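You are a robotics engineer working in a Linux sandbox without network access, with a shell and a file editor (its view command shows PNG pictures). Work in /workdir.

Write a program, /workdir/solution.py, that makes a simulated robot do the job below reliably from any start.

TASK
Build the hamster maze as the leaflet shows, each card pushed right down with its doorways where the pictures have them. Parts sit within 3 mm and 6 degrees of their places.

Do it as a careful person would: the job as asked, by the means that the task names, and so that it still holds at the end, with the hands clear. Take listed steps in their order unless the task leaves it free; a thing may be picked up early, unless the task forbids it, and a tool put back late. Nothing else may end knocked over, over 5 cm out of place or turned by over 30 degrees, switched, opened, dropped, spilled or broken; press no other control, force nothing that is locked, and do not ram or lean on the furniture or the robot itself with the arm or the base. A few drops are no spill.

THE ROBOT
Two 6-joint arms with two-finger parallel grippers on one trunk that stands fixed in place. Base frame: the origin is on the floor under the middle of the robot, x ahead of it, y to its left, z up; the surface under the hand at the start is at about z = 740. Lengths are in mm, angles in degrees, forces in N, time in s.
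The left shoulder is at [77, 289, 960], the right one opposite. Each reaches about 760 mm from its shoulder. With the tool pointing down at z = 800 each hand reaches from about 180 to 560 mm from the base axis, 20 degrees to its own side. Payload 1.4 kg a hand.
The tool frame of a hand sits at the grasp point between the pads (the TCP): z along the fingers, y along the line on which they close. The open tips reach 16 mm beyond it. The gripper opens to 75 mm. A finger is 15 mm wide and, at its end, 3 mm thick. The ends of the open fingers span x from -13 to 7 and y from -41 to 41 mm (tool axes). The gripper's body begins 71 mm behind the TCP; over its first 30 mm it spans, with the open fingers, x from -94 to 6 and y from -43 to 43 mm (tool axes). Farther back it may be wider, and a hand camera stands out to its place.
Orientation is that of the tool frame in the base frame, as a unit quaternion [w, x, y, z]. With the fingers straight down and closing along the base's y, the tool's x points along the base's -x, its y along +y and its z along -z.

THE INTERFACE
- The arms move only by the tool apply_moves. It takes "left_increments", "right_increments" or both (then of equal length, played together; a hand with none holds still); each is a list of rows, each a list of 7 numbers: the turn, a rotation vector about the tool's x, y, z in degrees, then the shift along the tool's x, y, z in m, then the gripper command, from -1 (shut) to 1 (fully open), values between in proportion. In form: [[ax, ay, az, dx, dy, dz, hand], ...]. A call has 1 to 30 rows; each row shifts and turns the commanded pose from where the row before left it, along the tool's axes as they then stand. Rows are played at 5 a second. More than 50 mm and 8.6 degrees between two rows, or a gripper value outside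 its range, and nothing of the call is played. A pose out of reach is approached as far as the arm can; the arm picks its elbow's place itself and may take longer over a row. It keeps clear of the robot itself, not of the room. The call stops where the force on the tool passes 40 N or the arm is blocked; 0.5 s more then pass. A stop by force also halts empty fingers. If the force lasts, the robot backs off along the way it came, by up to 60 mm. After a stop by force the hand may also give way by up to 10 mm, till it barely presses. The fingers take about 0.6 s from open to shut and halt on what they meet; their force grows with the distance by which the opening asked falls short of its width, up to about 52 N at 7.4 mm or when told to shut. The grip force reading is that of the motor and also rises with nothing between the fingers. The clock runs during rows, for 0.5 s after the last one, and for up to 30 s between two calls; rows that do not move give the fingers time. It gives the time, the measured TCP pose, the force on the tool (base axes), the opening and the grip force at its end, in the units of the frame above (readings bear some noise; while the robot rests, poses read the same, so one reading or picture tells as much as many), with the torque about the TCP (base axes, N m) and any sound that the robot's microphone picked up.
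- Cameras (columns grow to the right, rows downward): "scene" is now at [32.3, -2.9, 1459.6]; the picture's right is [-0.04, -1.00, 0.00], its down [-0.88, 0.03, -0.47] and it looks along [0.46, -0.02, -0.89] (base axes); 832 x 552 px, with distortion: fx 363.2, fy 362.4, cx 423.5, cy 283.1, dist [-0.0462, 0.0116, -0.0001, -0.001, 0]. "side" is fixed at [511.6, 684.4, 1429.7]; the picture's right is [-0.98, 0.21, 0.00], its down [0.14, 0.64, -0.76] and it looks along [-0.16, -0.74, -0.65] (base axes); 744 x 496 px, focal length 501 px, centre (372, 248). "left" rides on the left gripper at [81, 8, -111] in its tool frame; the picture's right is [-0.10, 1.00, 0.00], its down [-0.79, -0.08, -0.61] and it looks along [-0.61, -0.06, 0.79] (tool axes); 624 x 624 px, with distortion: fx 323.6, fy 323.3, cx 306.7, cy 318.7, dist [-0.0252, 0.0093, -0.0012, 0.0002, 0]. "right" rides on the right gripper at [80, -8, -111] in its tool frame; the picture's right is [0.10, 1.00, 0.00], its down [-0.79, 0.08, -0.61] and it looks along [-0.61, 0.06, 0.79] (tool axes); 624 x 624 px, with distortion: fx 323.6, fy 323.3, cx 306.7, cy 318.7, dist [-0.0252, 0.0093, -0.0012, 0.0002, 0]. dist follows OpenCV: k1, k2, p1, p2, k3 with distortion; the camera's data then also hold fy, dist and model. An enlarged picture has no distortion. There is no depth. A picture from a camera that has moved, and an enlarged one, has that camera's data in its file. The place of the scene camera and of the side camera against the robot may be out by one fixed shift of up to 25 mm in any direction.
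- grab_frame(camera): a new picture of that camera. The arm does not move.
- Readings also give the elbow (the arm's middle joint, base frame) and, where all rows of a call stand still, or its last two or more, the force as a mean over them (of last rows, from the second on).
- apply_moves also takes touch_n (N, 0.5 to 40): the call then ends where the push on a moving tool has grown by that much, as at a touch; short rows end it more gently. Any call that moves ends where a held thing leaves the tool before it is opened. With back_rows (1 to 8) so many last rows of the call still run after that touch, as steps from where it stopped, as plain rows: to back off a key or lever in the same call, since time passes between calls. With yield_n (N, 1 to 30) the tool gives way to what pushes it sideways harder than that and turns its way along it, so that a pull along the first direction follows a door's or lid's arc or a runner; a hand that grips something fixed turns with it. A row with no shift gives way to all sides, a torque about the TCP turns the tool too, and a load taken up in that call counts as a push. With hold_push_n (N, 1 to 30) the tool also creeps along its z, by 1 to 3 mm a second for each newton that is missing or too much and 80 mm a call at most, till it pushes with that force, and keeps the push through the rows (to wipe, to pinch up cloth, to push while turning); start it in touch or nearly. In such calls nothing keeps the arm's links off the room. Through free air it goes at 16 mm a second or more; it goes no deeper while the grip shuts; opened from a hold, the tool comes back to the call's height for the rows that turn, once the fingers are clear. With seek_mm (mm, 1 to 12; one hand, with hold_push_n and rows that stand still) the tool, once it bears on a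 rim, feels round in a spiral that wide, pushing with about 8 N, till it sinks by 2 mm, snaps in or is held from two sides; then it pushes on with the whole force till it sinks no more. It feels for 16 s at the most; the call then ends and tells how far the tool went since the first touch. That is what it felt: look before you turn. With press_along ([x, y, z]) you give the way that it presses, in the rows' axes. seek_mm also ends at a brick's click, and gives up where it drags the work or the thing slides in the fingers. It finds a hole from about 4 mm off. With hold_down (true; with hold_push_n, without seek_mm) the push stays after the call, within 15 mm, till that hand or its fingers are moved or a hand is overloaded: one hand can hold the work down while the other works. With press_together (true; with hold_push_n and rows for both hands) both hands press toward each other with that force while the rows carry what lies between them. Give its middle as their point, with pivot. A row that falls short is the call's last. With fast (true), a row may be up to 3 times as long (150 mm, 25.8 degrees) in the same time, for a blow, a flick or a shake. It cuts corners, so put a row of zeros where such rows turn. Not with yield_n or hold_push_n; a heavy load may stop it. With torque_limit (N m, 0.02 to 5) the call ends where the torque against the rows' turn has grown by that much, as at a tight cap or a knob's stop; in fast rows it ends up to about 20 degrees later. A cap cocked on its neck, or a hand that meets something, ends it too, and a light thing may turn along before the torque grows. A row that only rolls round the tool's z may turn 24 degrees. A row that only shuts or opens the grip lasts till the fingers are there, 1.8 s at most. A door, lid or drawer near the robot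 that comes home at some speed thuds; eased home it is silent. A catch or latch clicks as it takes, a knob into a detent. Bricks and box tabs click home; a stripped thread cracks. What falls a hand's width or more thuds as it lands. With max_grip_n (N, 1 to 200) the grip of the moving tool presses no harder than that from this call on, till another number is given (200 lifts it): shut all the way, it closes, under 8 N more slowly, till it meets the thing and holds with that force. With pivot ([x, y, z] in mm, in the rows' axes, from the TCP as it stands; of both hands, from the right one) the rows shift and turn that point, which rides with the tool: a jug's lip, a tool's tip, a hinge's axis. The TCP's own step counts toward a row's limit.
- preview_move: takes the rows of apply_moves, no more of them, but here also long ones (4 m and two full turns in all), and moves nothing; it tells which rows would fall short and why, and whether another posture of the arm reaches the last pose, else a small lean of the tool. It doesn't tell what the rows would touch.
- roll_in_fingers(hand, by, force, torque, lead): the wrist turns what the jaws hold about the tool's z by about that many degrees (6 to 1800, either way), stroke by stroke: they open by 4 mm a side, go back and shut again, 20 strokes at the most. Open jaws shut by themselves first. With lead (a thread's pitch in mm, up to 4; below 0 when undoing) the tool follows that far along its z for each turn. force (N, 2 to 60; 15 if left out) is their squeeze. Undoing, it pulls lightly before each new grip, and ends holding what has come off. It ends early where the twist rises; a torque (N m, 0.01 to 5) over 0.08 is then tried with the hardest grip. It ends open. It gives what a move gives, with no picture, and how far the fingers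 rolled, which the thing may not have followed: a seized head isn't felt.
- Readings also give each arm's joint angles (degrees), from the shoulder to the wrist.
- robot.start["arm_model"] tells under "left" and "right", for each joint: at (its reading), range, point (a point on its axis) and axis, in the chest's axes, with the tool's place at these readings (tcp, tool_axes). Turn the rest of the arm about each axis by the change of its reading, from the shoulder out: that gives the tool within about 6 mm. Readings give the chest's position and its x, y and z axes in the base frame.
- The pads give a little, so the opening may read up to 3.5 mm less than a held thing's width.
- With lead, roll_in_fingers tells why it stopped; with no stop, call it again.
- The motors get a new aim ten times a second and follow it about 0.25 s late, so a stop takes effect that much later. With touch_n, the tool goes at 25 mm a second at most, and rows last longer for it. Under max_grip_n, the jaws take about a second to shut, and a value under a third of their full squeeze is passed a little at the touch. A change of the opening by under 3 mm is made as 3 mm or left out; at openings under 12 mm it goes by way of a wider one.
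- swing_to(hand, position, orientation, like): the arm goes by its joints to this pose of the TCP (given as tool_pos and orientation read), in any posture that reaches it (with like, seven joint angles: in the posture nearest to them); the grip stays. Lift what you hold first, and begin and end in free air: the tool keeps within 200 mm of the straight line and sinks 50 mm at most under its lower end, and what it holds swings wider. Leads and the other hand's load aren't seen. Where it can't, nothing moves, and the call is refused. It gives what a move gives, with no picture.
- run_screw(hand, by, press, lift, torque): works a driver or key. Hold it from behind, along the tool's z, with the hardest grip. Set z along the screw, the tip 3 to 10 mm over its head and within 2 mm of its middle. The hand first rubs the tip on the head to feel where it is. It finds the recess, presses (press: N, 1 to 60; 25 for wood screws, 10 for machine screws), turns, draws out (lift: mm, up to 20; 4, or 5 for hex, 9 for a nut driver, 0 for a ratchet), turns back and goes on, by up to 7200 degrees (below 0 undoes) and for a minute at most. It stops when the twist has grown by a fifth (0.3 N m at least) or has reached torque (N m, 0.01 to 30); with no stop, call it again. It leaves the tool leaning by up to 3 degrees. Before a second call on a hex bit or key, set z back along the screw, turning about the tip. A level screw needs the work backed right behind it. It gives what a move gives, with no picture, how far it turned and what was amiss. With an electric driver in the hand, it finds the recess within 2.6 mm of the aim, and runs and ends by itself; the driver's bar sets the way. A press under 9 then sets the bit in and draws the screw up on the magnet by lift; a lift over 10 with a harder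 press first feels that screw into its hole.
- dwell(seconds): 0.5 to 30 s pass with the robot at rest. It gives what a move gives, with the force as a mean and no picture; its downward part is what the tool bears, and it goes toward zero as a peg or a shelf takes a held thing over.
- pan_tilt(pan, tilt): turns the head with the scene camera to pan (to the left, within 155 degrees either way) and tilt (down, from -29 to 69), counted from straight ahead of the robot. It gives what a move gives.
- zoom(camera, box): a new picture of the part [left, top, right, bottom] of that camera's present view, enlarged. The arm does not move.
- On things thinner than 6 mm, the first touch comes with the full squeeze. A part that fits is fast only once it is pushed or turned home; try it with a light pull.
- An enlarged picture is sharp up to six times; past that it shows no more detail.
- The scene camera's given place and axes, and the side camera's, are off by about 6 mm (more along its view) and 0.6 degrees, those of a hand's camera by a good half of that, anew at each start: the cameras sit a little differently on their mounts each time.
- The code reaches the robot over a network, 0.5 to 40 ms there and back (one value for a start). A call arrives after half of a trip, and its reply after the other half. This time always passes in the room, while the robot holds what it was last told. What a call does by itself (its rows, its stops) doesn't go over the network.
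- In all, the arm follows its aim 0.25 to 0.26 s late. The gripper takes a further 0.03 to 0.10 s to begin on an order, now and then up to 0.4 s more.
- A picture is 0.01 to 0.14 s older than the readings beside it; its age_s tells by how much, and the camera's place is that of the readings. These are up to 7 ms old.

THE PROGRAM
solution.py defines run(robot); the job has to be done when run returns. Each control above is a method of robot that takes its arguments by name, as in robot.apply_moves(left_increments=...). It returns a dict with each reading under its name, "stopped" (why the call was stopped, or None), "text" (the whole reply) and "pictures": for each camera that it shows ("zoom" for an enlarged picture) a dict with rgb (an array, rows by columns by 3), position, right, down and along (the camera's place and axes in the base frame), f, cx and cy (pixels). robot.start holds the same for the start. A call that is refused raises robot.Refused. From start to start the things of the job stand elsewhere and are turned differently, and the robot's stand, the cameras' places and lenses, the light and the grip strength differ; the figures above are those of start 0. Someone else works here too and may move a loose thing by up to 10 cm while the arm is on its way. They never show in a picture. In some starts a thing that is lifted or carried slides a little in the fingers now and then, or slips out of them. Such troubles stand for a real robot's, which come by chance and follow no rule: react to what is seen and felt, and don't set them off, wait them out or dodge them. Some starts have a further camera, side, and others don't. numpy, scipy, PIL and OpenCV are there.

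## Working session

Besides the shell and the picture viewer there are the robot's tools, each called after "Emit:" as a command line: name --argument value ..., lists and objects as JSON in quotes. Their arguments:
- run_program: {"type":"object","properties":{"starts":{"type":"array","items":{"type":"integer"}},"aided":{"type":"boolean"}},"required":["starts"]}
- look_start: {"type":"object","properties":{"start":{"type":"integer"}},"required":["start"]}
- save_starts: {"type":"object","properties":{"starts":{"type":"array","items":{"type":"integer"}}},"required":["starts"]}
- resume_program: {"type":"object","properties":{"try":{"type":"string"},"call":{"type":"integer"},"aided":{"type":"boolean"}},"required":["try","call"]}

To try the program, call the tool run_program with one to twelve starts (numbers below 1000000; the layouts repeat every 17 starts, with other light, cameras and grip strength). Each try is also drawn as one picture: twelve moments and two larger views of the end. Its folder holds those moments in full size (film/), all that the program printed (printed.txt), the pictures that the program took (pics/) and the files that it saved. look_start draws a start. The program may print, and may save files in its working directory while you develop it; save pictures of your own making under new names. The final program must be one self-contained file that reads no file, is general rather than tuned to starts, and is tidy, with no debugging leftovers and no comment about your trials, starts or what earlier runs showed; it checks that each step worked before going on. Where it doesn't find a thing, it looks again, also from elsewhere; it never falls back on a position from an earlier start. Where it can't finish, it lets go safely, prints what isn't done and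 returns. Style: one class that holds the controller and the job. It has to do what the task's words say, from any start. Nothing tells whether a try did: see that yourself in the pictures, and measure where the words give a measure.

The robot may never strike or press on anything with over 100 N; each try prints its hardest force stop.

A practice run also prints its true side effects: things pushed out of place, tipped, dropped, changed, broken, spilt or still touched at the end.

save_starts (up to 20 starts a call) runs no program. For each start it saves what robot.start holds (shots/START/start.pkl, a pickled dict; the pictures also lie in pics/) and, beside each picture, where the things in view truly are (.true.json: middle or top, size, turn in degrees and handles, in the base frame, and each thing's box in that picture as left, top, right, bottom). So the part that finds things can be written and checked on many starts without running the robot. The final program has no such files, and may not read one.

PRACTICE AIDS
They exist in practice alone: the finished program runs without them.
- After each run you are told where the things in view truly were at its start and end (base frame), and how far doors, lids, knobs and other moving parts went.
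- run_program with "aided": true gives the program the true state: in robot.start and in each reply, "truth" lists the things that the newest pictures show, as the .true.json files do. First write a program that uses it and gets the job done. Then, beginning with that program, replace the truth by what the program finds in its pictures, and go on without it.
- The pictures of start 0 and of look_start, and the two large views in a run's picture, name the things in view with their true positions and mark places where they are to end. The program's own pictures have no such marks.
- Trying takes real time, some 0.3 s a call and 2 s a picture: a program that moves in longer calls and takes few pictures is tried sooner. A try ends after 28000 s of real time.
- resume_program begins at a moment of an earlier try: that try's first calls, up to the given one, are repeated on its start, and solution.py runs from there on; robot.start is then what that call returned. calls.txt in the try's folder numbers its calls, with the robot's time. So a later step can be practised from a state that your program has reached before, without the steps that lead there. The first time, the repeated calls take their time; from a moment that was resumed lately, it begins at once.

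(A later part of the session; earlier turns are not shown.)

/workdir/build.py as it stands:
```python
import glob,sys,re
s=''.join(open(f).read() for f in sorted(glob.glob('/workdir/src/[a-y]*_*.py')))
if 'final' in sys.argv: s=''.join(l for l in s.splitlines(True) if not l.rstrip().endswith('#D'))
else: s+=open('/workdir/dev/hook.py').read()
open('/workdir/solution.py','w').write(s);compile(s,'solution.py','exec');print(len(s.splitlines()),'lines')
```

```bash
cd /workdir && ./L 618 | awk '$1>=60 && $1<=215' | grep -v " route \| look \| overview\| side view\| gripped" | cut -c1-170; echo; ./L 610 | awk '$1>=160 && $1<=232' | grep -v " look " | cut -c1-170
```

```text
 67 examine purple cup [-70. 330. 15.14] 0.85 83 1.0 [-66.8 330.8 15.14] [-0.25 0.97 0.03] [(1.04, 88), (0.75, 92), (0.59, 151), (0.49, 88)]
 67 study [1.04 0.75 0.59 0.49]
 67 PICK purple cup left 8.8 width 30.5 span 30.5 gape 22 [0.35 -0.55 -0.76] [-72.01 342.03 23.83]
 72 follow 0.67 48 0.92 [0.08 -0.29 -0.]
 76 follow 0.72 56 0.92 [-0.02 0.08 0.]
 82 follow 0.65 52 0.93 [-0.02 0.09 0.01]
 84 at grasp [-0.29 0.31 -0.02 -0.12 -0.02 0.02]
 85 width 29.5
 90 held 0.68 47 [-0. 0.03 0.57 -0.01 -0. 0.04] slid 0.74 50 [0.13 1.26 1.05] 1.09 
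 90 PLACE 7.4 [62. -93. 6.] [0. 0. 1.] True
 98 closely 0.43 53 [0.21 -0.03 0.03 -0.04 0.38 0.01] slid 0.54 71 [-1.46 0.47 -4.36] 7.43 SLID
 98 held 0.58 42 [0. -0.03 -0.02 0.07 0. 0.02] slid 0.55 38 [0.04 -0.09 0.23] 0.2 
 103 held 0.51 38 [-0. -0.01 -0.63 0.01 0. 0.] slid 0.52 38 [0. -0.65 0.16] 0.13 
 103 hover [-1.63 -0.54 2.55 -1.63 -0.54 2.55] 8.2
 106 held 0.47 33 [0. -0.05 -0.01 0.01 0. 0.01] slid 0.46 32 [0.01 -0.03 0.2] 0.18 
 106 hover [-0.13 -0.03 2.55 -0.13 -0.03 2.55] 5.41
 108 down [0. 0. 2.91 0.07 0.14 0.06]
 110 down [0. -0.01 2.84 0.07 0.14 0.06]
 112 down [0.13 -0. 2.45 0.06 0.11 0.05]
 117 closely 0.51 37 [-0. -0.17 -0.09 0.09 0. 0.06] slid 0.78 40 [-0.01 0.32 7.67] 7.26 
 117 held 0.56 39 [0. -0.17 0.05 0.1 0. 0.06] slid 0.56 39 [0.02 -0.04 0.66] 0.52 
 117 CAUGHT [0.33 -0.37 3.11 0.33 -0.37 3.11]
 124 held 0.47 34 [0. -0.06 0.02 0.02 0. 0.02] slid 0.48 34 [0.02 -0.17 0.98] 0.71 
 124 hover [-0.4 0.32 2.55 -0.4 0.32 2.55] 3.79
 126 down [-0.34 0.35 2.89 0.04 -0.02 0.2]
 128 down [-0.21 0.4 2.48 0.05 -0.04 0.2]
 130 down [-0.18 0.43 2.45 0.05 -0.05 0.2]
 133 closely 0.58 44 [0. -0.02 -0.21 0.01 0. 0.01] slid 0.74 40 [-0.01 0.23 7.52] 7.41 
 133 held 0.58 42 [0. -0.01 0. 0.01 0. 0.] slid 0.51 37 [0.02 -0. 1.21] 1.27 
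 133 CAUGHT [0.04 0.46 3.33 0.04 0.46 3.33]
 140 held 0.47 34 [0. -0.02 0.3 0. 0. 0.] slid 0.53 37 [0.02 0.01 1.22] 1.01 
 140 hover [-0.35 -1.12 2.55 -0.35 -1.12 2.55] 6.15
 142 down [-0.23 -0.97 3.17 -0.25 0.14 -0.18]
 144 down [-0.08 -0.93 2.84 -0.24 0.11 -0.18]
 146 down [-0.12 -0.9 2.7 -0.24 0.12 -0.17]
 149 closely 0.51 38 [0. -0.03 0.11 -0.01 0. 0.01] slid 0.83 44 [-0. 0.27 7.41] 7.18 SLID
 149 held 0.78 40 [-0. -0.01 0.05 -0.01 0. 0.] slid 0.78 40 [-0. 0.03 0.15] 0.1 
 149 CAUGHT [-3.13 -1.03 1.77 -3.13 -1.03 1.77]
 151 SETBACK the purple cup has turned too far in the fingers
 153 PLACE 17.9 [-99.38 -197.15 14.76] [-0.97 -0.26 0.03] False
 159 held 0.1 5 [-0. 0.06 0.22 -0.02 -0. 0.03] slid 0.43 30 [-0.17 1.16 -6.6] 7.4 SLID
 168 held 0.43 31 [0. -0.04 -0.06 0.01 0. -0.06] slid 0.56 40 [-0.08 1.06 1.01] 0.7 
 170 set down [2.21 -1.81 -0.39 -0.15 0.08 0.] -2.22
 183 examine purple cup [-110. -200. 15.14] 0.85 84 0.69 [-107.22 -199.75 15.14] [-0.96 -0.28 0.03] [(0.95, 88), (0.73, 92), (0.5, 88), (0.44, 88)]
 183 study [0.95 0.73 0.5 0.44]
 183 PICK purple cup left 10.3 width 30.5 span 30.5 gape 22 [0.71 0.21 -0.67] [-123.09 -204.46 25.24]
 191 follow 0.59 57 0.96 [0. -0.11 0.]
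 197 follow 0.6 59 0.92 [0. 0.3 -0.01]
 198 SHORT left None ["left hand out of reach, approached as far as the arm can: row 2 (row 2: the arm would meet the robot's body; short by 4.0 mm and 0.0 degrees)"]
 201 SHORT left None ["left hand out of reach, approached as far as the arm can: row 5 (row 5: the arm would meet the robot's body; short by 4.0 mm and 0.0 degrees)"]
 203 SETBACK the left hand has met something on its way down
 211 examine right hurdle [-17.64 315.23 9.] 0.97 154 1.0 [-18.33 315.14 9.] [0. 0. 1.] [(1.2, 0), (0.98, 180), (0.55, 90), (0.55, 90)]
 211 study [1.2 0.98 0.55 0.55]
 211 PICK right hurdle left 3.9 width 12 span 12 gape 22 [0.19 -0.28 -0.94] [-25.17 325.23 23.44]

 172 follow 0.96 159 1.0 [0.12 -0.03 -0.08]
 184 at grasp [-2.07 -1.8 -2.45 0.45 -0.42 0.03]
 185 width 0.0
 186 SETBACK the fingers have missed the left hurdle
 188 route 2 0.0 57
 193 examine left hurdle [68.92 367.2 9.] 0.81 130 0.95 [81.69 363.18 6.] [0.96 -0.28 0.] [(1.03, 90), (0.9, 90), (0.75, 141), (0.62, 0)]
 193 study [1.03 0.9 0.75 0.62]
 193 PICK left hurdle left 30.5 width 44 span 44 gape 22 [0.62 -0.18 -0.77] [71.3 366.16 20.43]
 194 route 1 0.0 33
 198 follow 0.89 131 0.98 [0.05 0. 0.]
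 202 follow 0.91 134 1.0 [0.03 0. 0.]
 206 follow 0.95 142 0.98 [-0. 0. -0.]
 208 at grasp [0.67 -0.38 -0.26 -0.5 1.12 0.22]
 209 width 42.9
 211 gripped 0.85 105 [0.23 -0.08 0.05 -0.2 0.08 0.31] [0.46 0.16 0.16 0.36 0.51 0.7] [0.1 0.01 -0. 0.03 -0.02 0.37]
 211 gripped 0.85 105 [0.23 -0.08 0.05 0. 0.02 0.34] [0.46 0.16 0.16 0.36 0.51 0.7] [0.09 0.01 -0. 0.02 -0.02 0.37]
 211 gripped 0.88 116 [0.65 -0.21 -0.01 0.15 0.49 0.35] [0.45 0.16 0.16 0.37 0.5 0.7] [0.31 -0.04 -0.13 -0.15 -0.52 0.48]
 214 held 0.9 119 [-0. 0.01 -0.11 0.08 0. -0.05] slid 0.91 120 [0. -0.36 1.19] 0.62 
 214 PLACE 24.8 [-110.01 -291.14 8.62] [0. -0.98 -0.17] False
 214 route 16 43.5 88
 214 SETBACK there is no free way for the left hand
 216 PLACE 24.9 [-65.56 322.33 8.62] [-0.49 0.85 -0.17] False
 216 route 1 0.0 66
 220 held 0.92 122 [-0. -0.04 0.1 -0.06 0. 0.04] slid 0.93 123 [-0.01 0.08 0.1] 0.05 
 223 held 0.93 123 [0. -0.02 0.04 -0.08 -0. 0.04] slid 0.9 120 [0.05 0.19 -0.97] 0.6 
 225 set down [0.19 0.25 -0.75 -0.13 -0.01 0.17] -0.11
 230 route 1 0.0 66
```

```bash
cd /workdir && python3 build.py final && cp solution.py final_candidate_5.py && diff final_candidate_4.py solution.py; awk 'length>130' solution.py | wc -l; grep -n "#D\|self.log\|open(\|pickle\|truth\"" solution.py; python3 -m pyflakes solution.py 2>/dev/null; python3 -c "import solution"
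```

```text
2031 lines
1079c1079
<     return tools, np.ceil(high - low), np.where((bite > 2) & (np.abs(skews) < 2.5 * SKEW).all(1), costs, np.inf)
---
>     return tools, np.ceil(high - low), np.where(bite > 2, costs, np.inf)
1115,1116c1115,1119
< def tight_pick(arm, part, relief, onward):
<     """The cheapest skewed grasp on a part in a tight spot: drawn at random, and narrowed round by round."""
---
> def tight_pick(arm, part, relief, onward, rolled):
>     """The cheapest skewed grasp on a part in a tight spot: drawn at random, and narrowed round by round.
> 
>     With rolled, it is sought across faces that slope too much for a hand to lie square to them.
>     """
1120,1121c1123,1127
<     kinds = np.argwhere((upward[..., 2] < -0.5) & (np.abs(upward[..., 1]) < 0.36) & (leeway > -25) & (onward < BARRED))
<     skews, best = np.zeros((len(kinds), 5)), Bag(cost=np.inf)
---
>     slopes = np.degrees(np.arctan2(upward[..., 1], -upward[..., 2]))
>     levelling = rolled * (slopes - slopes.clip(-15, 15))[..., None] * np.eye(5)[2]
>     kinds = np.argwhere((upward[..., 2] < -0.5) & ((np.abs(upward[..., 1]) > 0.36) == rolled) & (np.abs(upward[..., 1]) < 0.75)
>                         & (leeway > -25) & (onward < BARRED))
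>     skews, best = levelling[tuple(kinds.T)], Bag(cost=np.inf)
1128a1135
>             costs[(np.abs(skews - levelling[tuple(kinds.T)]) > 2.5 * SKEW).any(1)] = np.inf
1153c1160,1162
<         moves += [tight_pick(arm, part, relief, costs) for arm, costs in zip(arms, onward)]
---
>         moves += [tight_pick(arm, part, relief, costs, False) for arm, costs in zip(arms, onward)]
>     if part.loose and min(move.cost for move in moves) >= BARRED:
>         moves += [tight_pick(arm, part, relief, costs, True) for arm, costs in zip(arms, onward)]
1355c1364
<         """Go to joint angles; an arm that is stopped twice tries from a pose in the open."""
---
>         """Go to joint angles; an arm that is stopped eases off, and after two stops tries from a pose in the open."""
1358c1367,1369
<             if self.play(arm, path[1:-3:2] + path[-3:]) and stop is goal:
---
>             if not self.play(arm, path[1:-3:2] + path[-3:]):
>                 self.play(arm, [arm.joints], free=False)
>             elif stop is goal:
1736a1748
>             part.known = not part.loose
1829c1841,1844
<         """Put the part in a hand into a seat and let go of it; tells whether it went in."""
---
>         """Put the part in a hand into a seat and let go of it; tells whether it went in.
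> 
>         A loose part's rim is no higher than the joints give under a push, so a picture has to bear the readings out.
>         """
1836a1852,1853
>             if down and part.loose:
>                 down = (self.look(arm).tool @ arm.hold)[2, 3] - goal[2, 3] < rim / 2
0
```

Emit:
run_program --starts '[700,701,702,703,704,705,706,707,708,709,710,711]'

```text
start 700: the program ran to its end; ended at 1261 s after 813 calls; force stops 0; side effects: none; picture: runs/064_start700/film.png
truly, at the start (base frame, mm): striped hurdle middle [283.0, 306.0, 766.0], turned -61.0 degrees; striped hurdle middle [413.0, 229.0, 766.0], turned -27.0 degrees; purple treat cup middle [374.0, 418.0, 751.0], turned 50.0 degrees; blue maze card middle [438.0, 200.0, 785.0], turned 0.0 degrees; yellow maze card middle [438.0, 262.0, 785.0], turned 0.0 degrees; pink maze card middle [458.0, -222.0, 785.0], turned 0.0 degrees; white maze card middle [458.0, -274.0, 785.0], turned 0.0 degrees; orange maze card middle [458.0, -170.0, 785.0], turned 0.0 degrees; green start gate middle [498.0, -335.0, 795.0], turned -90.0 degrees; red goal gate middle [423.0, -335.0, 795.0], turned -90.0 degrees; black maze flag middle [523.0, 337.0, 814.0], turned -90.0 degrees; maze base middle [423.0, 10.0, 788.0], turned -90.0 degrees; hamster maze kit board middle [423.0, 10.0, 758.0], turned -90.0 degrees
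truly, at the end (base frame, mm): striped hurdle middle [422.0, 104.0, 772.0], turned 90.0 degrees; striped hurdle middle [422.0, -83.0, 772.0], turned 90.0 degrees; purple treat cup middle [484.0, -84.0, 774.0], turned -177.0 degrees; blue maze card middle [392.0, 10.0, 791.0], turned -90.0 degrees; yellow maze card middle [454.0, 10.0, 791.0], turned -90.0 degrees; pink maze card middle [423.0, 72.0, 791.0], turned 0.0 degrees; white maze card middle [423.0, 11.0, 791.0], turned 0.0 degrees; orange maze card middle [423.0, -52.0, 791.0], turned 0.0 degrees; green start gate middle [324.0, 103.0, 801.0], turned -90.0 degrees; red goal gate middle [521.0, -82.0, 801.0], turned -90.0 degrees; black maze flag middle [528.0, -40.0, 820.0], turned -90.0 degrees
The maze is built.

start 701: the program ran to its end; ended at 1168 s after 769 calls; force stops 0; side effects: none; picture: runs/064_start701/film.png
truly, at the start (base frame, mm): striped hurdle middle [275.0, 342.0, 766.0], turned 81.0 degrees; striped hurdle middle [416.0, 337.0, 766.0], turned -152.0 degrees; purple treat cup middle [372.0, 273.0, 768.0], turned 89.0 degrees; blue maze card middle [388.0, 150.0, 785.0], turned 0.0 degrees; yellow maze card middle [388.0, 212.0, 785.0], turned 0.0 degrees; pink maze card middle [408.0, -272.0, 785.0], turned 0.0 degrees; white maze card middle [408.0, -324.0, 785.0], turned 0.0 degrees; orange maze card middle [408.0, -220.0, 785.0], turned 0.0 degrees; green start gate middle [448.0, -385.0, 795.0], turned -90.0 degrees; red goal gate middle [373.0, -385.0, 795.0], turned -90.0 degrees; black maze flag middle [473.0, 286.0, 814.0], turned -90.0 degrees; maze base middle [373.0, -40.0, 788.0], turned -90.0 degrees; hamster maze kit board middle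 [373.0, -40.0, 758.0], turned -90.0 degrees; hamster maze leaflet middle [655.0, 40.0, 873.0], turned -93.0 degrees
truly, at the end (base frame, mm): striped hurdle middle [374.0, -133.0, 772.0], turned -90.0 degrees; striped hurdle middle [373.0, 54.0, 772.0], turned 90.0 degrees; purple treat cup middle [435.0, -133.0, 774.0], turned 106.0 degrees; blue maze card middle [343.0, -40.0, 791.0], turned -90.0 degrees; yellow maze card middle [405.0, -40.0, 791.0], turned -90.0 degrees; pink maze card middle [373.0, 23.0, 791.0], turned 0.0 degrees; white maze card middle [374.0, -40.0, 791.0], turned 0.0 degrees; orange maze card middle [374.0, -102.0, 791.0], turned 0.0 degrees; green start gate middle [275.0, 53.0, 801.0], turned -90.0 degrees; red goal gate middle [472.0, -133.0, 801.0], turned -90.0 degrees; black maze flag middle [478.0, -89.0, 820.0], turned -90.0 degrees
The maze is built.

start 702: the program ran to its end; ended at 1491 s after 914 calls; force stops 0; side effects: none; picture: runs/064_start702/film.png
truly, at the start (base frame, mm): striped hurdle middle [635.0, 414.0, 746.0], turned 89.0 degrees; striped hurdle middle [426.0, 378.0, 766.0], turned -172.0 degrees; purple treat cup middle [561.0, 470.0, 751.0], turned -175.0 degrees; blue maze card middle [488.0, 250.0, 785.0], turned 0.0 degrees; yellow maze card middle [488.0, 312.0, 785.0], turned 0.0 degrees; pink maze card middle [508.0, -172.0, 785.0], turned 0.0 degrees; white maze card middle [508.0, -224.0, 785.0], turned 0.0 degrees; orange maze card middle [508.0, -120.0, 785.0], turned 0.0 degrees; green start gate middle [548.0, -285.0, 795.0], turned -90.0 degrees; red goal gate middle [473.0, -285.0, 795.0], turned -90.0 degrees; black maze flag middle [573.0, 387.0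, 814.0], turned -90.0 degrees
truly, at the end (base frame, mm): striped hurdle middle [473.0, 153.0, 772.0], turned -90.0 degrees; striped hurdle middle [472.0, -33.0, 772.0], turned 91.0 degrees; purple treat cup middle [534.0, -33.0, 774.0], turned -159.0 degrees; blue maze card middle [442.0, 60.0, 791.0], turned -90.0 degrees; yellow maze card middle [504.0, 60.0, 791.0], turned -90.0 degrees; pink maze card middle [474.0, 122.0, 791.0], turned 0.0 degrees; white maze card middle [473.0, 60.0, 791.0], turned 0.0 degrees; orange maze card middle [473.0, -2.0, 791.0], turned 0.0 degrees; green start gate middle [375.0, 154.0, 801.0], turned -90.0 degrees; red goal gate middle [571.0, -34.0, 801.0], turned -90.0 degrees; black maze flag middle [578.0, 10.0, 820.0], turned -91.0 degrees
The maze is built.

start 703: the program ran to its end; ended at 1368 s after 893 calls; force stops 0; side effects: none; picture: runs/064_start703/film.png
truly, at the start (base frame, mm): striped hurdle middle [455.0, 425.0, 766.0], turned -56.0 degrees; striped hurdle middle [492.0, 491.0, 766.0], turned 157.0 degrees; purple treat cup middle [300.0, 469.0, 755.0], turned 88.0 degrees; blue maze card middle [488.0, 300.0, 785.0], turned 0.0 degrees; yellow maze card middle [488.0, 362.0, 785.0], turned 0.0 degrees; pink maze card middle [508.0, -122.0, 785.0], turned 0.0 degrees; white maze card middle [508.0, -174.0, 785.0], turned 0.0 degrees; orange maze card middle [508.0, -70.0, 785.0], turned 0.0 degrees; green start gate middle [548.0, -235.0, 795.0], turned -90.0 degrees; red goal gate middle [473.0, -235.0, 795.0], turned -90.0 degrees; black maze flag middle [573.0, 437.0, 814.0], turned -90.0 degrees; maze base middle [473.0, 110.0, 788.0], turned -90.0 degrees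; hamster maze kit board middle [473.0, 110.0, 758.0], turned -90.0 degrees
truly, at the end (base frame, mm): striped hurdle middle [472.0, 17.0, 772.0], turned -90.0 degrees; striped hurdle middle [473.0, 203.0, 772.0], turned 90.0 degrees; purple treat cup middle [533.0, 16.0, 774.0], turned 159.0 degrees; blue maze card middle [442.0, 110.0, 791.0], turned -90.0 degrees; yellow maze card middle [504.0, 110.0, 791.0], turned -90.0 degrees; pink maze card middle [474.0, 172.0, 791.0], turned -1.0 degrees; white maze card middle [473.0, 110.0, 791.0], turned 0.0 degrees; orange maze card middle [472.0, 48.0, 791.0], turned 0.0 degrees; green start gate middle [375.0, 204.0, 801.0], turned -90.0 degrees; red goal gate middle [571.0, 16.0, 801.0], turned -90.0 degrees; black maze flag middle [578.0, 60.0, 820.0], turned -90.0 degrees
Trying anew, as the purple cup has slipped out of the fingers
Trying anew, as the right hand has met something on its way down
The maze is built.

start 704: the program ran to its end; ended at 1585 s after 992 calls; force stops 0; side effects: none; picture: runs/064_start704/film.png
truly, at the start (base frame, mm): striped hurdle middle [331.0, 346.0, 766.0], turned -107.0 degrees; striped hurdle middle [259.0, 38.0, 746.0], turned 104.0 degrees; purple treat cup middle [457.0, 429.0, 755.0], turned -5.0 degrees; blue maze card middle [438.0, 200.0, 785.0], turned 0.0 degrees; yellow maze card middle [438.0, 262.0, 785.0], turned 0.0 degrees; pink maze card middle [458.0, -222.0, 785.0], turned 0.0 degrees; white maze card middle [458.0, -274.0, 785.0], turned 0.0 degrees; orange maze card middle [458.0, -170.0, 785.0], turned 0.0 degrees; green start gate middle [498.0, -335.0, 795.0], turned -90.0 degrees; red goal gate middle [423.0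, -335.0, 795.0], turned -90.0 degrees; black maze flag middle [523.0, 337.0, 814.0], turned -90.0 degrees
truly, at the end (base frame, mm): striped hurdle middle [423.0, 103.0, 772.0], turned 90.0 degrees; striped hurdle middle [423.0, -83.0, 772.0], turned 90.0 degrees; purple treat cup middle [484.0, -84.0, 774.0], turned 164.0 degrees; blue maze card middle [392.0, 10.0, 791.0], turned -90.0 degrees; yellow maze card middle [454.0, 10.0, 791.0], turned -90.0 degrees; pink maze card middle [424.0, 73.0, 791.0], turned 0.0 degrees; white maze card middle [424.0, 10.0, 791.0], turned 0.0 degrees; orange maze card middle [424.0, -51.0, 791.0], turned 0.0 degrees; green start gate middle [324.0, 103.0, 801.0], turned -90.0 degrees; red goal gate middle [522.0, -82.0, 801.0], turned -90.0 degrees; black maze flag middle [528.0, -39.0, 820.0], turned -89.0 degrees
Trying anew, as the left hurdle is not where it was
The maze is built.

start 705: the program ran to its end; ended at 1712 s after 1000 calls; force stops 0; side effects: none; picture: runs/064_start705/film.png
truly, at the start (base frame, mm): striped hurdle middle [391.0, 406.0, 766.0], turned -110.0 degrees; striped hurdle middle [205.0, 143.0, 746.0], turned 64.0 degrees; purple treat cup middle [206.0, 304.0, 755.0], turned -91.0 degrees; blue maze card middle [388.0, 250.0, 785.0], turned 0.0 degrees; yellow maze card middle [388.0, 312.0, 785.0], turned 0.0 degrees; pink maze card middle [408.0, -172.0, 785.0], turned 0.0 degrees; white maze card middle [408.0, -224.0, 785.0], turned 0.0 degrees; orange maze card middle [408.0, -120.0, 785.0], turned 0.0 degrees; green start gate middle [448.0, -285.0, 795.0], turned -90.0 degrees; red goal gate middle [373.0, -285.0, 795.0], turned -90.0 degrees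; black maze flag middle [473.0, 387.0, 814.0], turned -90.0 degrees; maze base middle [373.0, 60.0, 788.0], turned -90.0 degrees; hamster maze kit board middle [373.0, 60.0, 758.0], turned -90.0 degrees
truly, at the end (base frame, mm): striped hurdle middle [373.0, 153.0, 772.0], turned 89.0 degrees; striped hurdle middle [374.0, -33.0, 772.0], turned 90.0 degrees; purple treat cup middle [434.0, -33.0, 774.0], turned 32.0 degrees; blue maze card middle [342.0, 60.0, 791.0], turned -90.0 degrees; yellow maze card middle [404.0, 60.0, 791.0], turned -90.0 degrees; pink maze card middle [373.0, 122.0, 791.0], turned 0.0 degrees; white maze card middle [373.0, 60.0, 791.0], turned 0.0 degrees; orange maze card middle [374.0, -2.0, 791.0], turned 0.0 degrees; green start gate middle [275.0, 153.0, 801.0], turned -91.0 degrees; red goal gate middle [472.0, -33.0, 801.0], turned -90.0 degrees; black maze flag middle [478.0, 11.0, 820.0], turned -90.0 degrees
Trying anew, as the fingers have missed the right hurdle
Trying anew, as the right hand has met something on its way down
Trying anew, as the right hand has met something on its way down
The maze is built.

start 706: the program ran to its end; ended at 1568 s after 1007 calls; force stops 0; side effects: none; picture: runs/064_start706/film.png
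truly, at the start (base frame, mm): striped hurdle middle [461.0, 237.0, 766.0], turned 175.0 degrees; striped hurdle middle [646.0, 127.0, 766.0], turned 180.0 degrees; purple treat cup middle [495.0, 374.0, 751.0], turned 180.0 degrees; blue maze card middle [538.0, 150.0, 785.0], turned 0.0 degrees; yellow maze card middle [538.0, 212.0, 785.0], turned 0.0 degrees; pink maze card middle [558.0, -272.0, 785.0], turned 0.0 degrees; white maze card middle [558.0, -324.0, 785.0], turned 0.0 degrees; orange maze card middle [558.0, -220.0, 785.0], turned 0.0 degrees; green start gate middle [598.0, -385.0, 795.0], turned -90.0 degrees; red goal gate middle [523.0, -385.0, 795.0], turned -90.0 degrees; black maze flag middle [623.0, 287.0, 814.0], turned -90.0 degrees
truly, at the end (base frame, mm): striped hurdle middle [522.0, 53.0, 772.0], turned 90.0 degrees; striped hurdle middle [522.0, -133.0, 772.0], turned -90.0 degrees; purple treat cup middle [585.0, -133.0, 774.0], turned -158.0 degrees; blue maze card middle [491.0, -40.0, 791.0], turned -90.0 degrees; yellow maze card middle [553.0, -40.0, 791.0], turned -90.0 degrees; pink maze card middle [523.0, 22.0, 791.0], turned 0.0 degrees; white maze card middle [522.0, -40.0, 791.0], turned 0.0 degrees; orange maze card middle [522.0, -102.0, 791.0], turned 0.0 degrees; green start gate middle [425.0, 53.0, 801.0], turned -90.0 degrees; red goal gate middle [621.0, -134.0, 801.0], turned -90.0 degrees; black maze flag middle [628.0, -89.0, 820.0], turned -89.0 degrees
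Trying anew, as the right hurdle is not where it was
The maze is built.

start 707: the program ran to its end; ended at 1517 s after 967 calls; force stops 0; side effects: none; picture: runs/064_start707/film.png
truly, at the start (base frame, mm): striped hurdle middle [491.0, 527.0, 749.0], turned -158.0 degrees; striped hurdle middle [226.0, 480.0, 766.0], turned 140.0 degrees; purple treat cup middle [208.0, 423.0, 751.0], turned 103.0 degrees; blue maze card middle [388.0, 300.0, 785.0], turned 0.0 degrees; yellow maze card middle [388.0, 362.0, 785.0], turned 0.0 degrees; pink maze card middle [408.0, -122.0, 785.0], turned 0.0 degrees; white maze card middle [408.0, -174.0, 785.0], turned 0.0 degrees; orange maze card middle [408.0, -70.0, 785.0], turned 0.0 degrees; green start gate middle [448.0, -235.0, 795.0], turned -90.0 degrees; red goal gate middle [373.0, -235.0, 795.0], turned -90.0 degrees; black maze flag middle [473.0, 436.0, 814.0], turned -90.0 degrees; maze base middle [373.0, 110.0, 788.0], turned -90.0 degrees; hamster maze kit board middle [373.0, 110.0, 758.0], turned -90.0 degrees
truly, at the end (base frame, mm): striped hurdle middle [373.0, 204.0, 772.0], turned -88.0 degrees; striped hurdle middle [373.0, 17.0, 772.0], turned 91.0 degrees; purple treat cup middle [435.0, 16.0, 774.0], turned -28.0 degrees; blue maze card middle [343.0, 110.0, 791.0], turned -90.0 degrees; yellow maze card middle [405.0, 110.0, 791.0], turned -90.0 degrees; pink maze card middle [374.0, 172.0, 791.0], turned 0.0 degrees; white maze card middle [374.0, 110.0, 791.0], turned 0.0 degrees; orange maze card middle [373.0, 48.0, 791.0], turned 0.0 degrees; green start gate middle [275.0, 203.0, 801.0], turned -90.0 degrees; red goal gate middle [472.0, 17.0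, 801.0], turned -90.0 degrees; black maze flag middle [478.0, 60.0, 820.0], turned -91.0 degrees
Trying anew, as the right hurdle is not where it was
The maze is built.

start 708: the program ran to its end; ended at 1361 s after 883 calls; force stops 0; side effects: none; picture: runs/064_start708/film.png
truly, at the start (base frame, mm): striped hurdle middle [390.0, 333.0, 766.0], turned 47.0 degrees; striped hurdle middle [338.0, 326.0, 766.0], turned 120.0 degrees; purple treat cup middle [298.0, 57.0, 755.0], turned 86.0 degrees; blue maze card middle [488.0, 150.0, 785.0], turned 0.0 degrees; yellow maze card middle [488.0, 212.0, 785.0], turned 0.0 degrees; pink maze card middle [508.0, -272.0, 785.0], turned 0.0 degrees; white maze card middle [508.0, -324.0, 785.0], turned 0.0 degrees; orange maze card middle [508.0, -220.0, 785.0], turned 0.0 degrees; green start gate middle [548.0, -385.0, 795.0], turned -90.0 degrees; red goal gate middle [473.0, -385.0, 795.0], turned -90.0 degrees; black maze flag middle [573.0, 287.0, 814.0], turned -90.0 degrees
truly, at the end (base frame, mm): striped hurdle middle [473.0, 53.0, 772.0], turned -90.0 degrees; striped hurdle middle [472.0, -132.0, 772.0], turned 90.0 degrees; purple treat cup middle [534.0, -134.0, 774.0], turned -90.0 degrees; blue maze card middle [441.0, -40.0, 791.0], turned -90.0 degrees; yellow maze card middle [503.0, -40.0, 791.0], turned -90.0 degrees; pink maze card middle [473.0, 22.0, 791.0], turned 0.0 degrees; white maze card middle [473.0, -40.0, 791.0], turned 0.0 degrees; orange maze card middle [472.0, -102.0, 791.0], turned 0.0 degrees; green start gate middle [375.0, 53.0, 801.0], turned -90.0 degrees; red goal gate middle [571.0, -133.0, 801.0], turned -90.0 degrees; black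 maze flag middle [578.0, -89.0, 820.0], turned -90.0 degrees
The maze is built.

start 709: the program ran to its end; ended at 1564 s after 947 calls; force stops 0; side effects: none; picture: runs/064_start709/film.png
truly, at the start (base frame, mm): striped hurdle middle [225.0, 449.0, 766.0], turned 103.0 degrees; striped hurdle middle [377.0, 564.0, 746.0], turned 9.0 degrees; purple treat cup middle [236.0, 567.0, 755.0], turned 2.0 degrees; blue maze card middle [388.0, 350.0, 785.0], turned 0.0 degrees; yellow maze card middle [388.0, 412.0, 785.0], turned 0.0 degrees; pink maze card middle [408.0, -72.0, 785.0], turned 0.0 degrees; white maze card middle [408.0, -124.0, 785.0], turned 0.0 degrees; orange maze card middle [408.0, -20.0, 785.0], turned 0.0 degrees; green start gate middle [448.0, -185.0, 795.0], turned -90.0 degrees; red goal gate middle [373.0, -185.0, 795.0], turned -90.0 degrees; black maze flag middle [473.0, 487.0, 814.0], turned -90.0 degrees; maze base middle [373.0, 160.0, 788.0], turned -90.0 degrees; hamster maze kit board middle [373.0, 160.0, 758.0], turned -90.0 degrees
truly, at the end (base frame, mm): striped hurdle middle [374.0, 253.0, 772.0], turned -89.0 degrees; striped hurdle middle [373.0, 67.0, 772.0], turned 90.0 degrees; purple treat cup middle [434.0, 67.0, 774.0], turned -42.0 degrees; blue maze card middle [342.0, 160.0, 791.0], turned -90.0 degrees; yellow maze card middle [404.0, 160.0, 791.0], turned -90.0 degrees; pink maze card middle [373.0, 222.0, 791.0], turned 0.0 degrees; white maze card middle [373.0, 160.0, 791.0], turned 0.0 degrees; orange maze card middle [373.0, 98.0, 791.0], turned 0.0 degrees; green start gate middle [275.0, 253.0, 801.0], turned -91.0 degrees; red goal gate middle [472.0,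 67.0, 801.0], turned -89.0 degrees; black maze flag middle [478.0, 111.0, 820.0], turned -90.0 degrees
The maze is built.

start 710: the program ran to its end; ended at 1104 s after 765 calls; force stops 0; side effects: none; picture: runs/064_start710/film.png
truly, at the start (base frame, mm): striped hurdle middle [275.0, 299.0, 766.0], turned -56.0 degrees; striped hurdle middle [369.0, 470.0, 749.0], turned -35.0 degrees; purple treat cup middle [406.0, 421.0, 768.0], turned -103.0 degrees; blue maze card middle [438.0, 250.0, 785.0], turned 0.0 degrees; yellow maze card middle [438.0, 312.0, 785.0], turned 0.0 degrees; pink maze card middle [458.0, -172.0, 785.0], turned 0.0 degrees; white maze card middle [458.0, -224.0, 785.0], turned 0.0 degrees; orange maze card middle [458.0, -120.0, 785.0], turned 0.0 degrees; green start gate middle [498.0, -285.0, 795.0], turned -90.0 degrees; red goal gate middle [423.0, -285.0, 795.0], turned -90.0 degrees; black maze flag middle [523.0, 387.0, 814.0], turned -90.0 degrees; maze base middle [423.0, 60.0, 788.0], turned -90.0 degrees; hamster maze kit board middle [423.0, 60.0, 758.0], turned -90.0 degrees
truly, at the end (base frame, mm): striped hurdle middle [424.0, -33.0, 772.0], turned -90.0 degrees; striped hurdle middle [423.0, 153.0, 772.0], turned 90.0 degrees; purple treat cup middle [487.0, -33.0, 774.0], turned -119.0 degrees; blue maze card middle [393.0, 60.0, 791.0], turned -90.0 degrees; yellow maze card middle [455.0, 60.0, 791.0], turned -90.0 degrees; pink maze card middle [424.0, 122.0, 791.0], turned 0.0 degrees; white maze card middle [424.0, 60.0, 791.0], turned 0.0 degrees; orange maze card middle [424.0, -2.0, 791.0], turned 0.0 degrees; green start gate middle [325.0, 153.0, 801.0], turned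 -90.0 degrees; red goal gate middle [522.0, -34.0, 801.0], turned -90.0 degrees; black maze flag middle [529.0, 10.0, 820.0], turned -90.0 degrees
The maze is built.

start 711: the program ran to its end; ended at 1242 s after 853 calls; force stops 0; side effects: none; picture: runs/064_start711/film.png
truly, at the start (base frame, mm): striped hurdle middle [358.0, 427.0, 766.0], turned -61.0 degrees; striped hurdle middle [289.0, 284.0, 766.0], turned -112.0 degrees; purple treat cup middle [482.0, 519.0, 751.0], turned -179.0 degrees; blue maze card middle [438.0, 300.0, 785.0], turned 0.0 degrees; yellow maze card middle [438.0, 362.0, 785.0], turned 0.0 degrees; pink maze card middle [458.0, -122.0, 785.0], turned 0.0 degrees; white maze card middle [458.0, -174.0, 785.0], turned 0.0 degrees; orange maze card middle [458.0, -70.0, 785.0], turned 0.0 degrees; green start gate middle [498.0, -235.0, 795.0], turned -90.0 degrees; red goal gate middle [423.0, -235.0, 795.0], turned -90.0 degrees; black maze flag middle [523.0, 437.0, 814.0], turned -90.0 degrees; maze base middle [423.0, 110.0, 788.0], turned -90.0 degrees; hamster maze kit board middle [423.0, 110.0, 758.0], turned -90.0 degrees
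truly, at the end (base frame, mm): striped hurdle middle [423.0, 17.0, 772.0], turned -90.0 degrees; striped hurdle middle [423.0, 203.0, 772.0], turned -90.0 degrees; purple treat cup middle [485.0, 16.0, 774.0], turned -163.0 degrees; blue maze card middle [392.0, 110.0, 791.0], turned -90.0 degrees; yellow maze card middle [454.0, 110.0, 791.0], turned -90.0 degrees; pink maze card middle [423.0, 172.0, 791.0], turned 0.0 degrees; white maze card middle [423.0, 110.0, 791.0], turned 0.0 degrees; orange maze card middle [423.0, 48.0, 791.0], turned 0.0 degrees; green start gate middle [325.0, 203.0, 801.0], turned -90.0 degrees; red goal gate middle [522.0, 16.0, 801.0], turned -90.0 degrees; black maze flag middle [528.0, 60.0, 820.0], turned -90.0 degrees
The maze is built.
```

```bash
cd /workdir && cmp solution.py final_candidate_5.py && echo same && wc -l solution.py && python3 -m py_compile solution.py && echo compiles && grep -nE "open\(|pickle|truth|imwrite|\.save\(" solution.py | head; ls runs | tail -14; for d in $(ls -d runs/*start70* runs/*start71* 2>/dev/null); do echo "== $d"; cat $d/printed.txt | tail -25; done
```

```text
same
2031 solution.py
compiles
868:    """How far a hand keeps from the robot's platform and from its own shoulder, both as read and in truth."""
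063_start621
063_start638
064_start700
064_start701
064_start702
064_start703
064_start704
064_start705
064_start706
064_start707
064_start708
064_start709
064_start710
064_start711
== runs/040_start70
The maze is built.
real 2036 cpu 256 {'apply_moves': 795, 'dwell': 370, 'grab_frame': 158, 'pan_tilt': 21, 'zoom': 76, 'swing_to': 73}

== runs/040_start71
The maze is built.
real 2035 cpu 201 {'apply_moves': 778, 'dwell': 431, 'grab_frame': 151, 'pan_tilt': 40, 'zoom': 49, 'swing_to': 97}

== runs/064_start700
The maze is built.
== runs/064_start701
The maze is built.
== runs/064_start702
The maze is built.
== runs/064_start703
Trying anew, as the purple cup has slipped out of the fingers
Trying anew, as the right hand has met something on its way down
The maze is built.
== runs/064_start704
Trying anew, as the left hurdle is not where it was
The maze is built.
== runs/064_start705
Trying anew, as the fingers have missed the right hurdle
Trying anew, as the right hand has met something on its way down
Trying anew, as the right hand has met something on its way down
The maze is built.
== runs/064_start706
Trying anew, as the right hurdle is not where it was
The maze is built.
== runs/064_start707
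Trying anew, as the right hurdle is not where it was
The maze is built.
== runs/064_start708
The maze is built.
== runs/064_start709
The maze is built.
== runs/064_start710
The maze is built.
== runs/064_start711
The maze is built.
```

View /workdir/runs/064_start703/film.png

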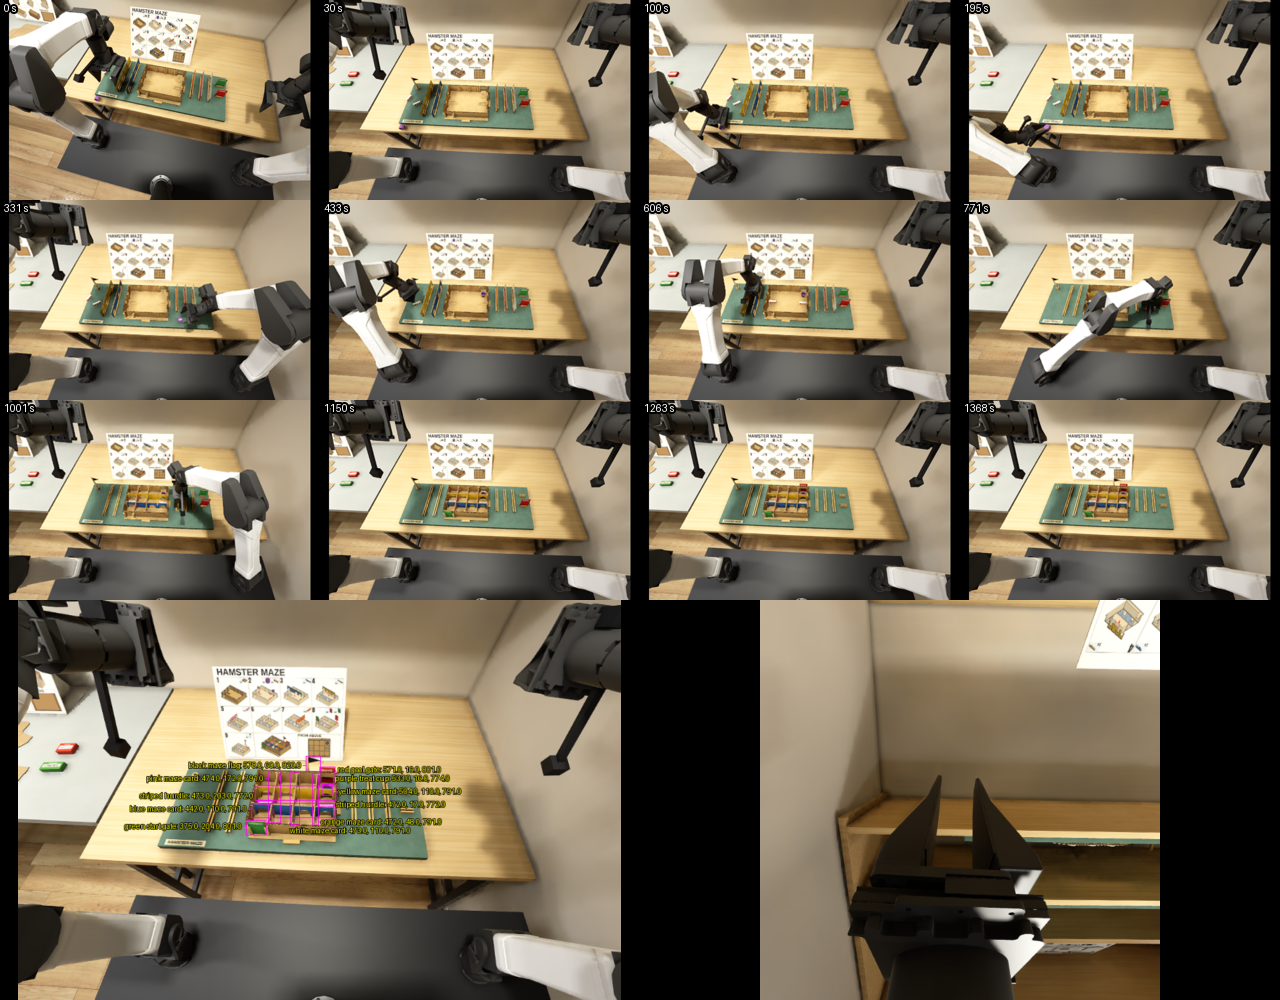

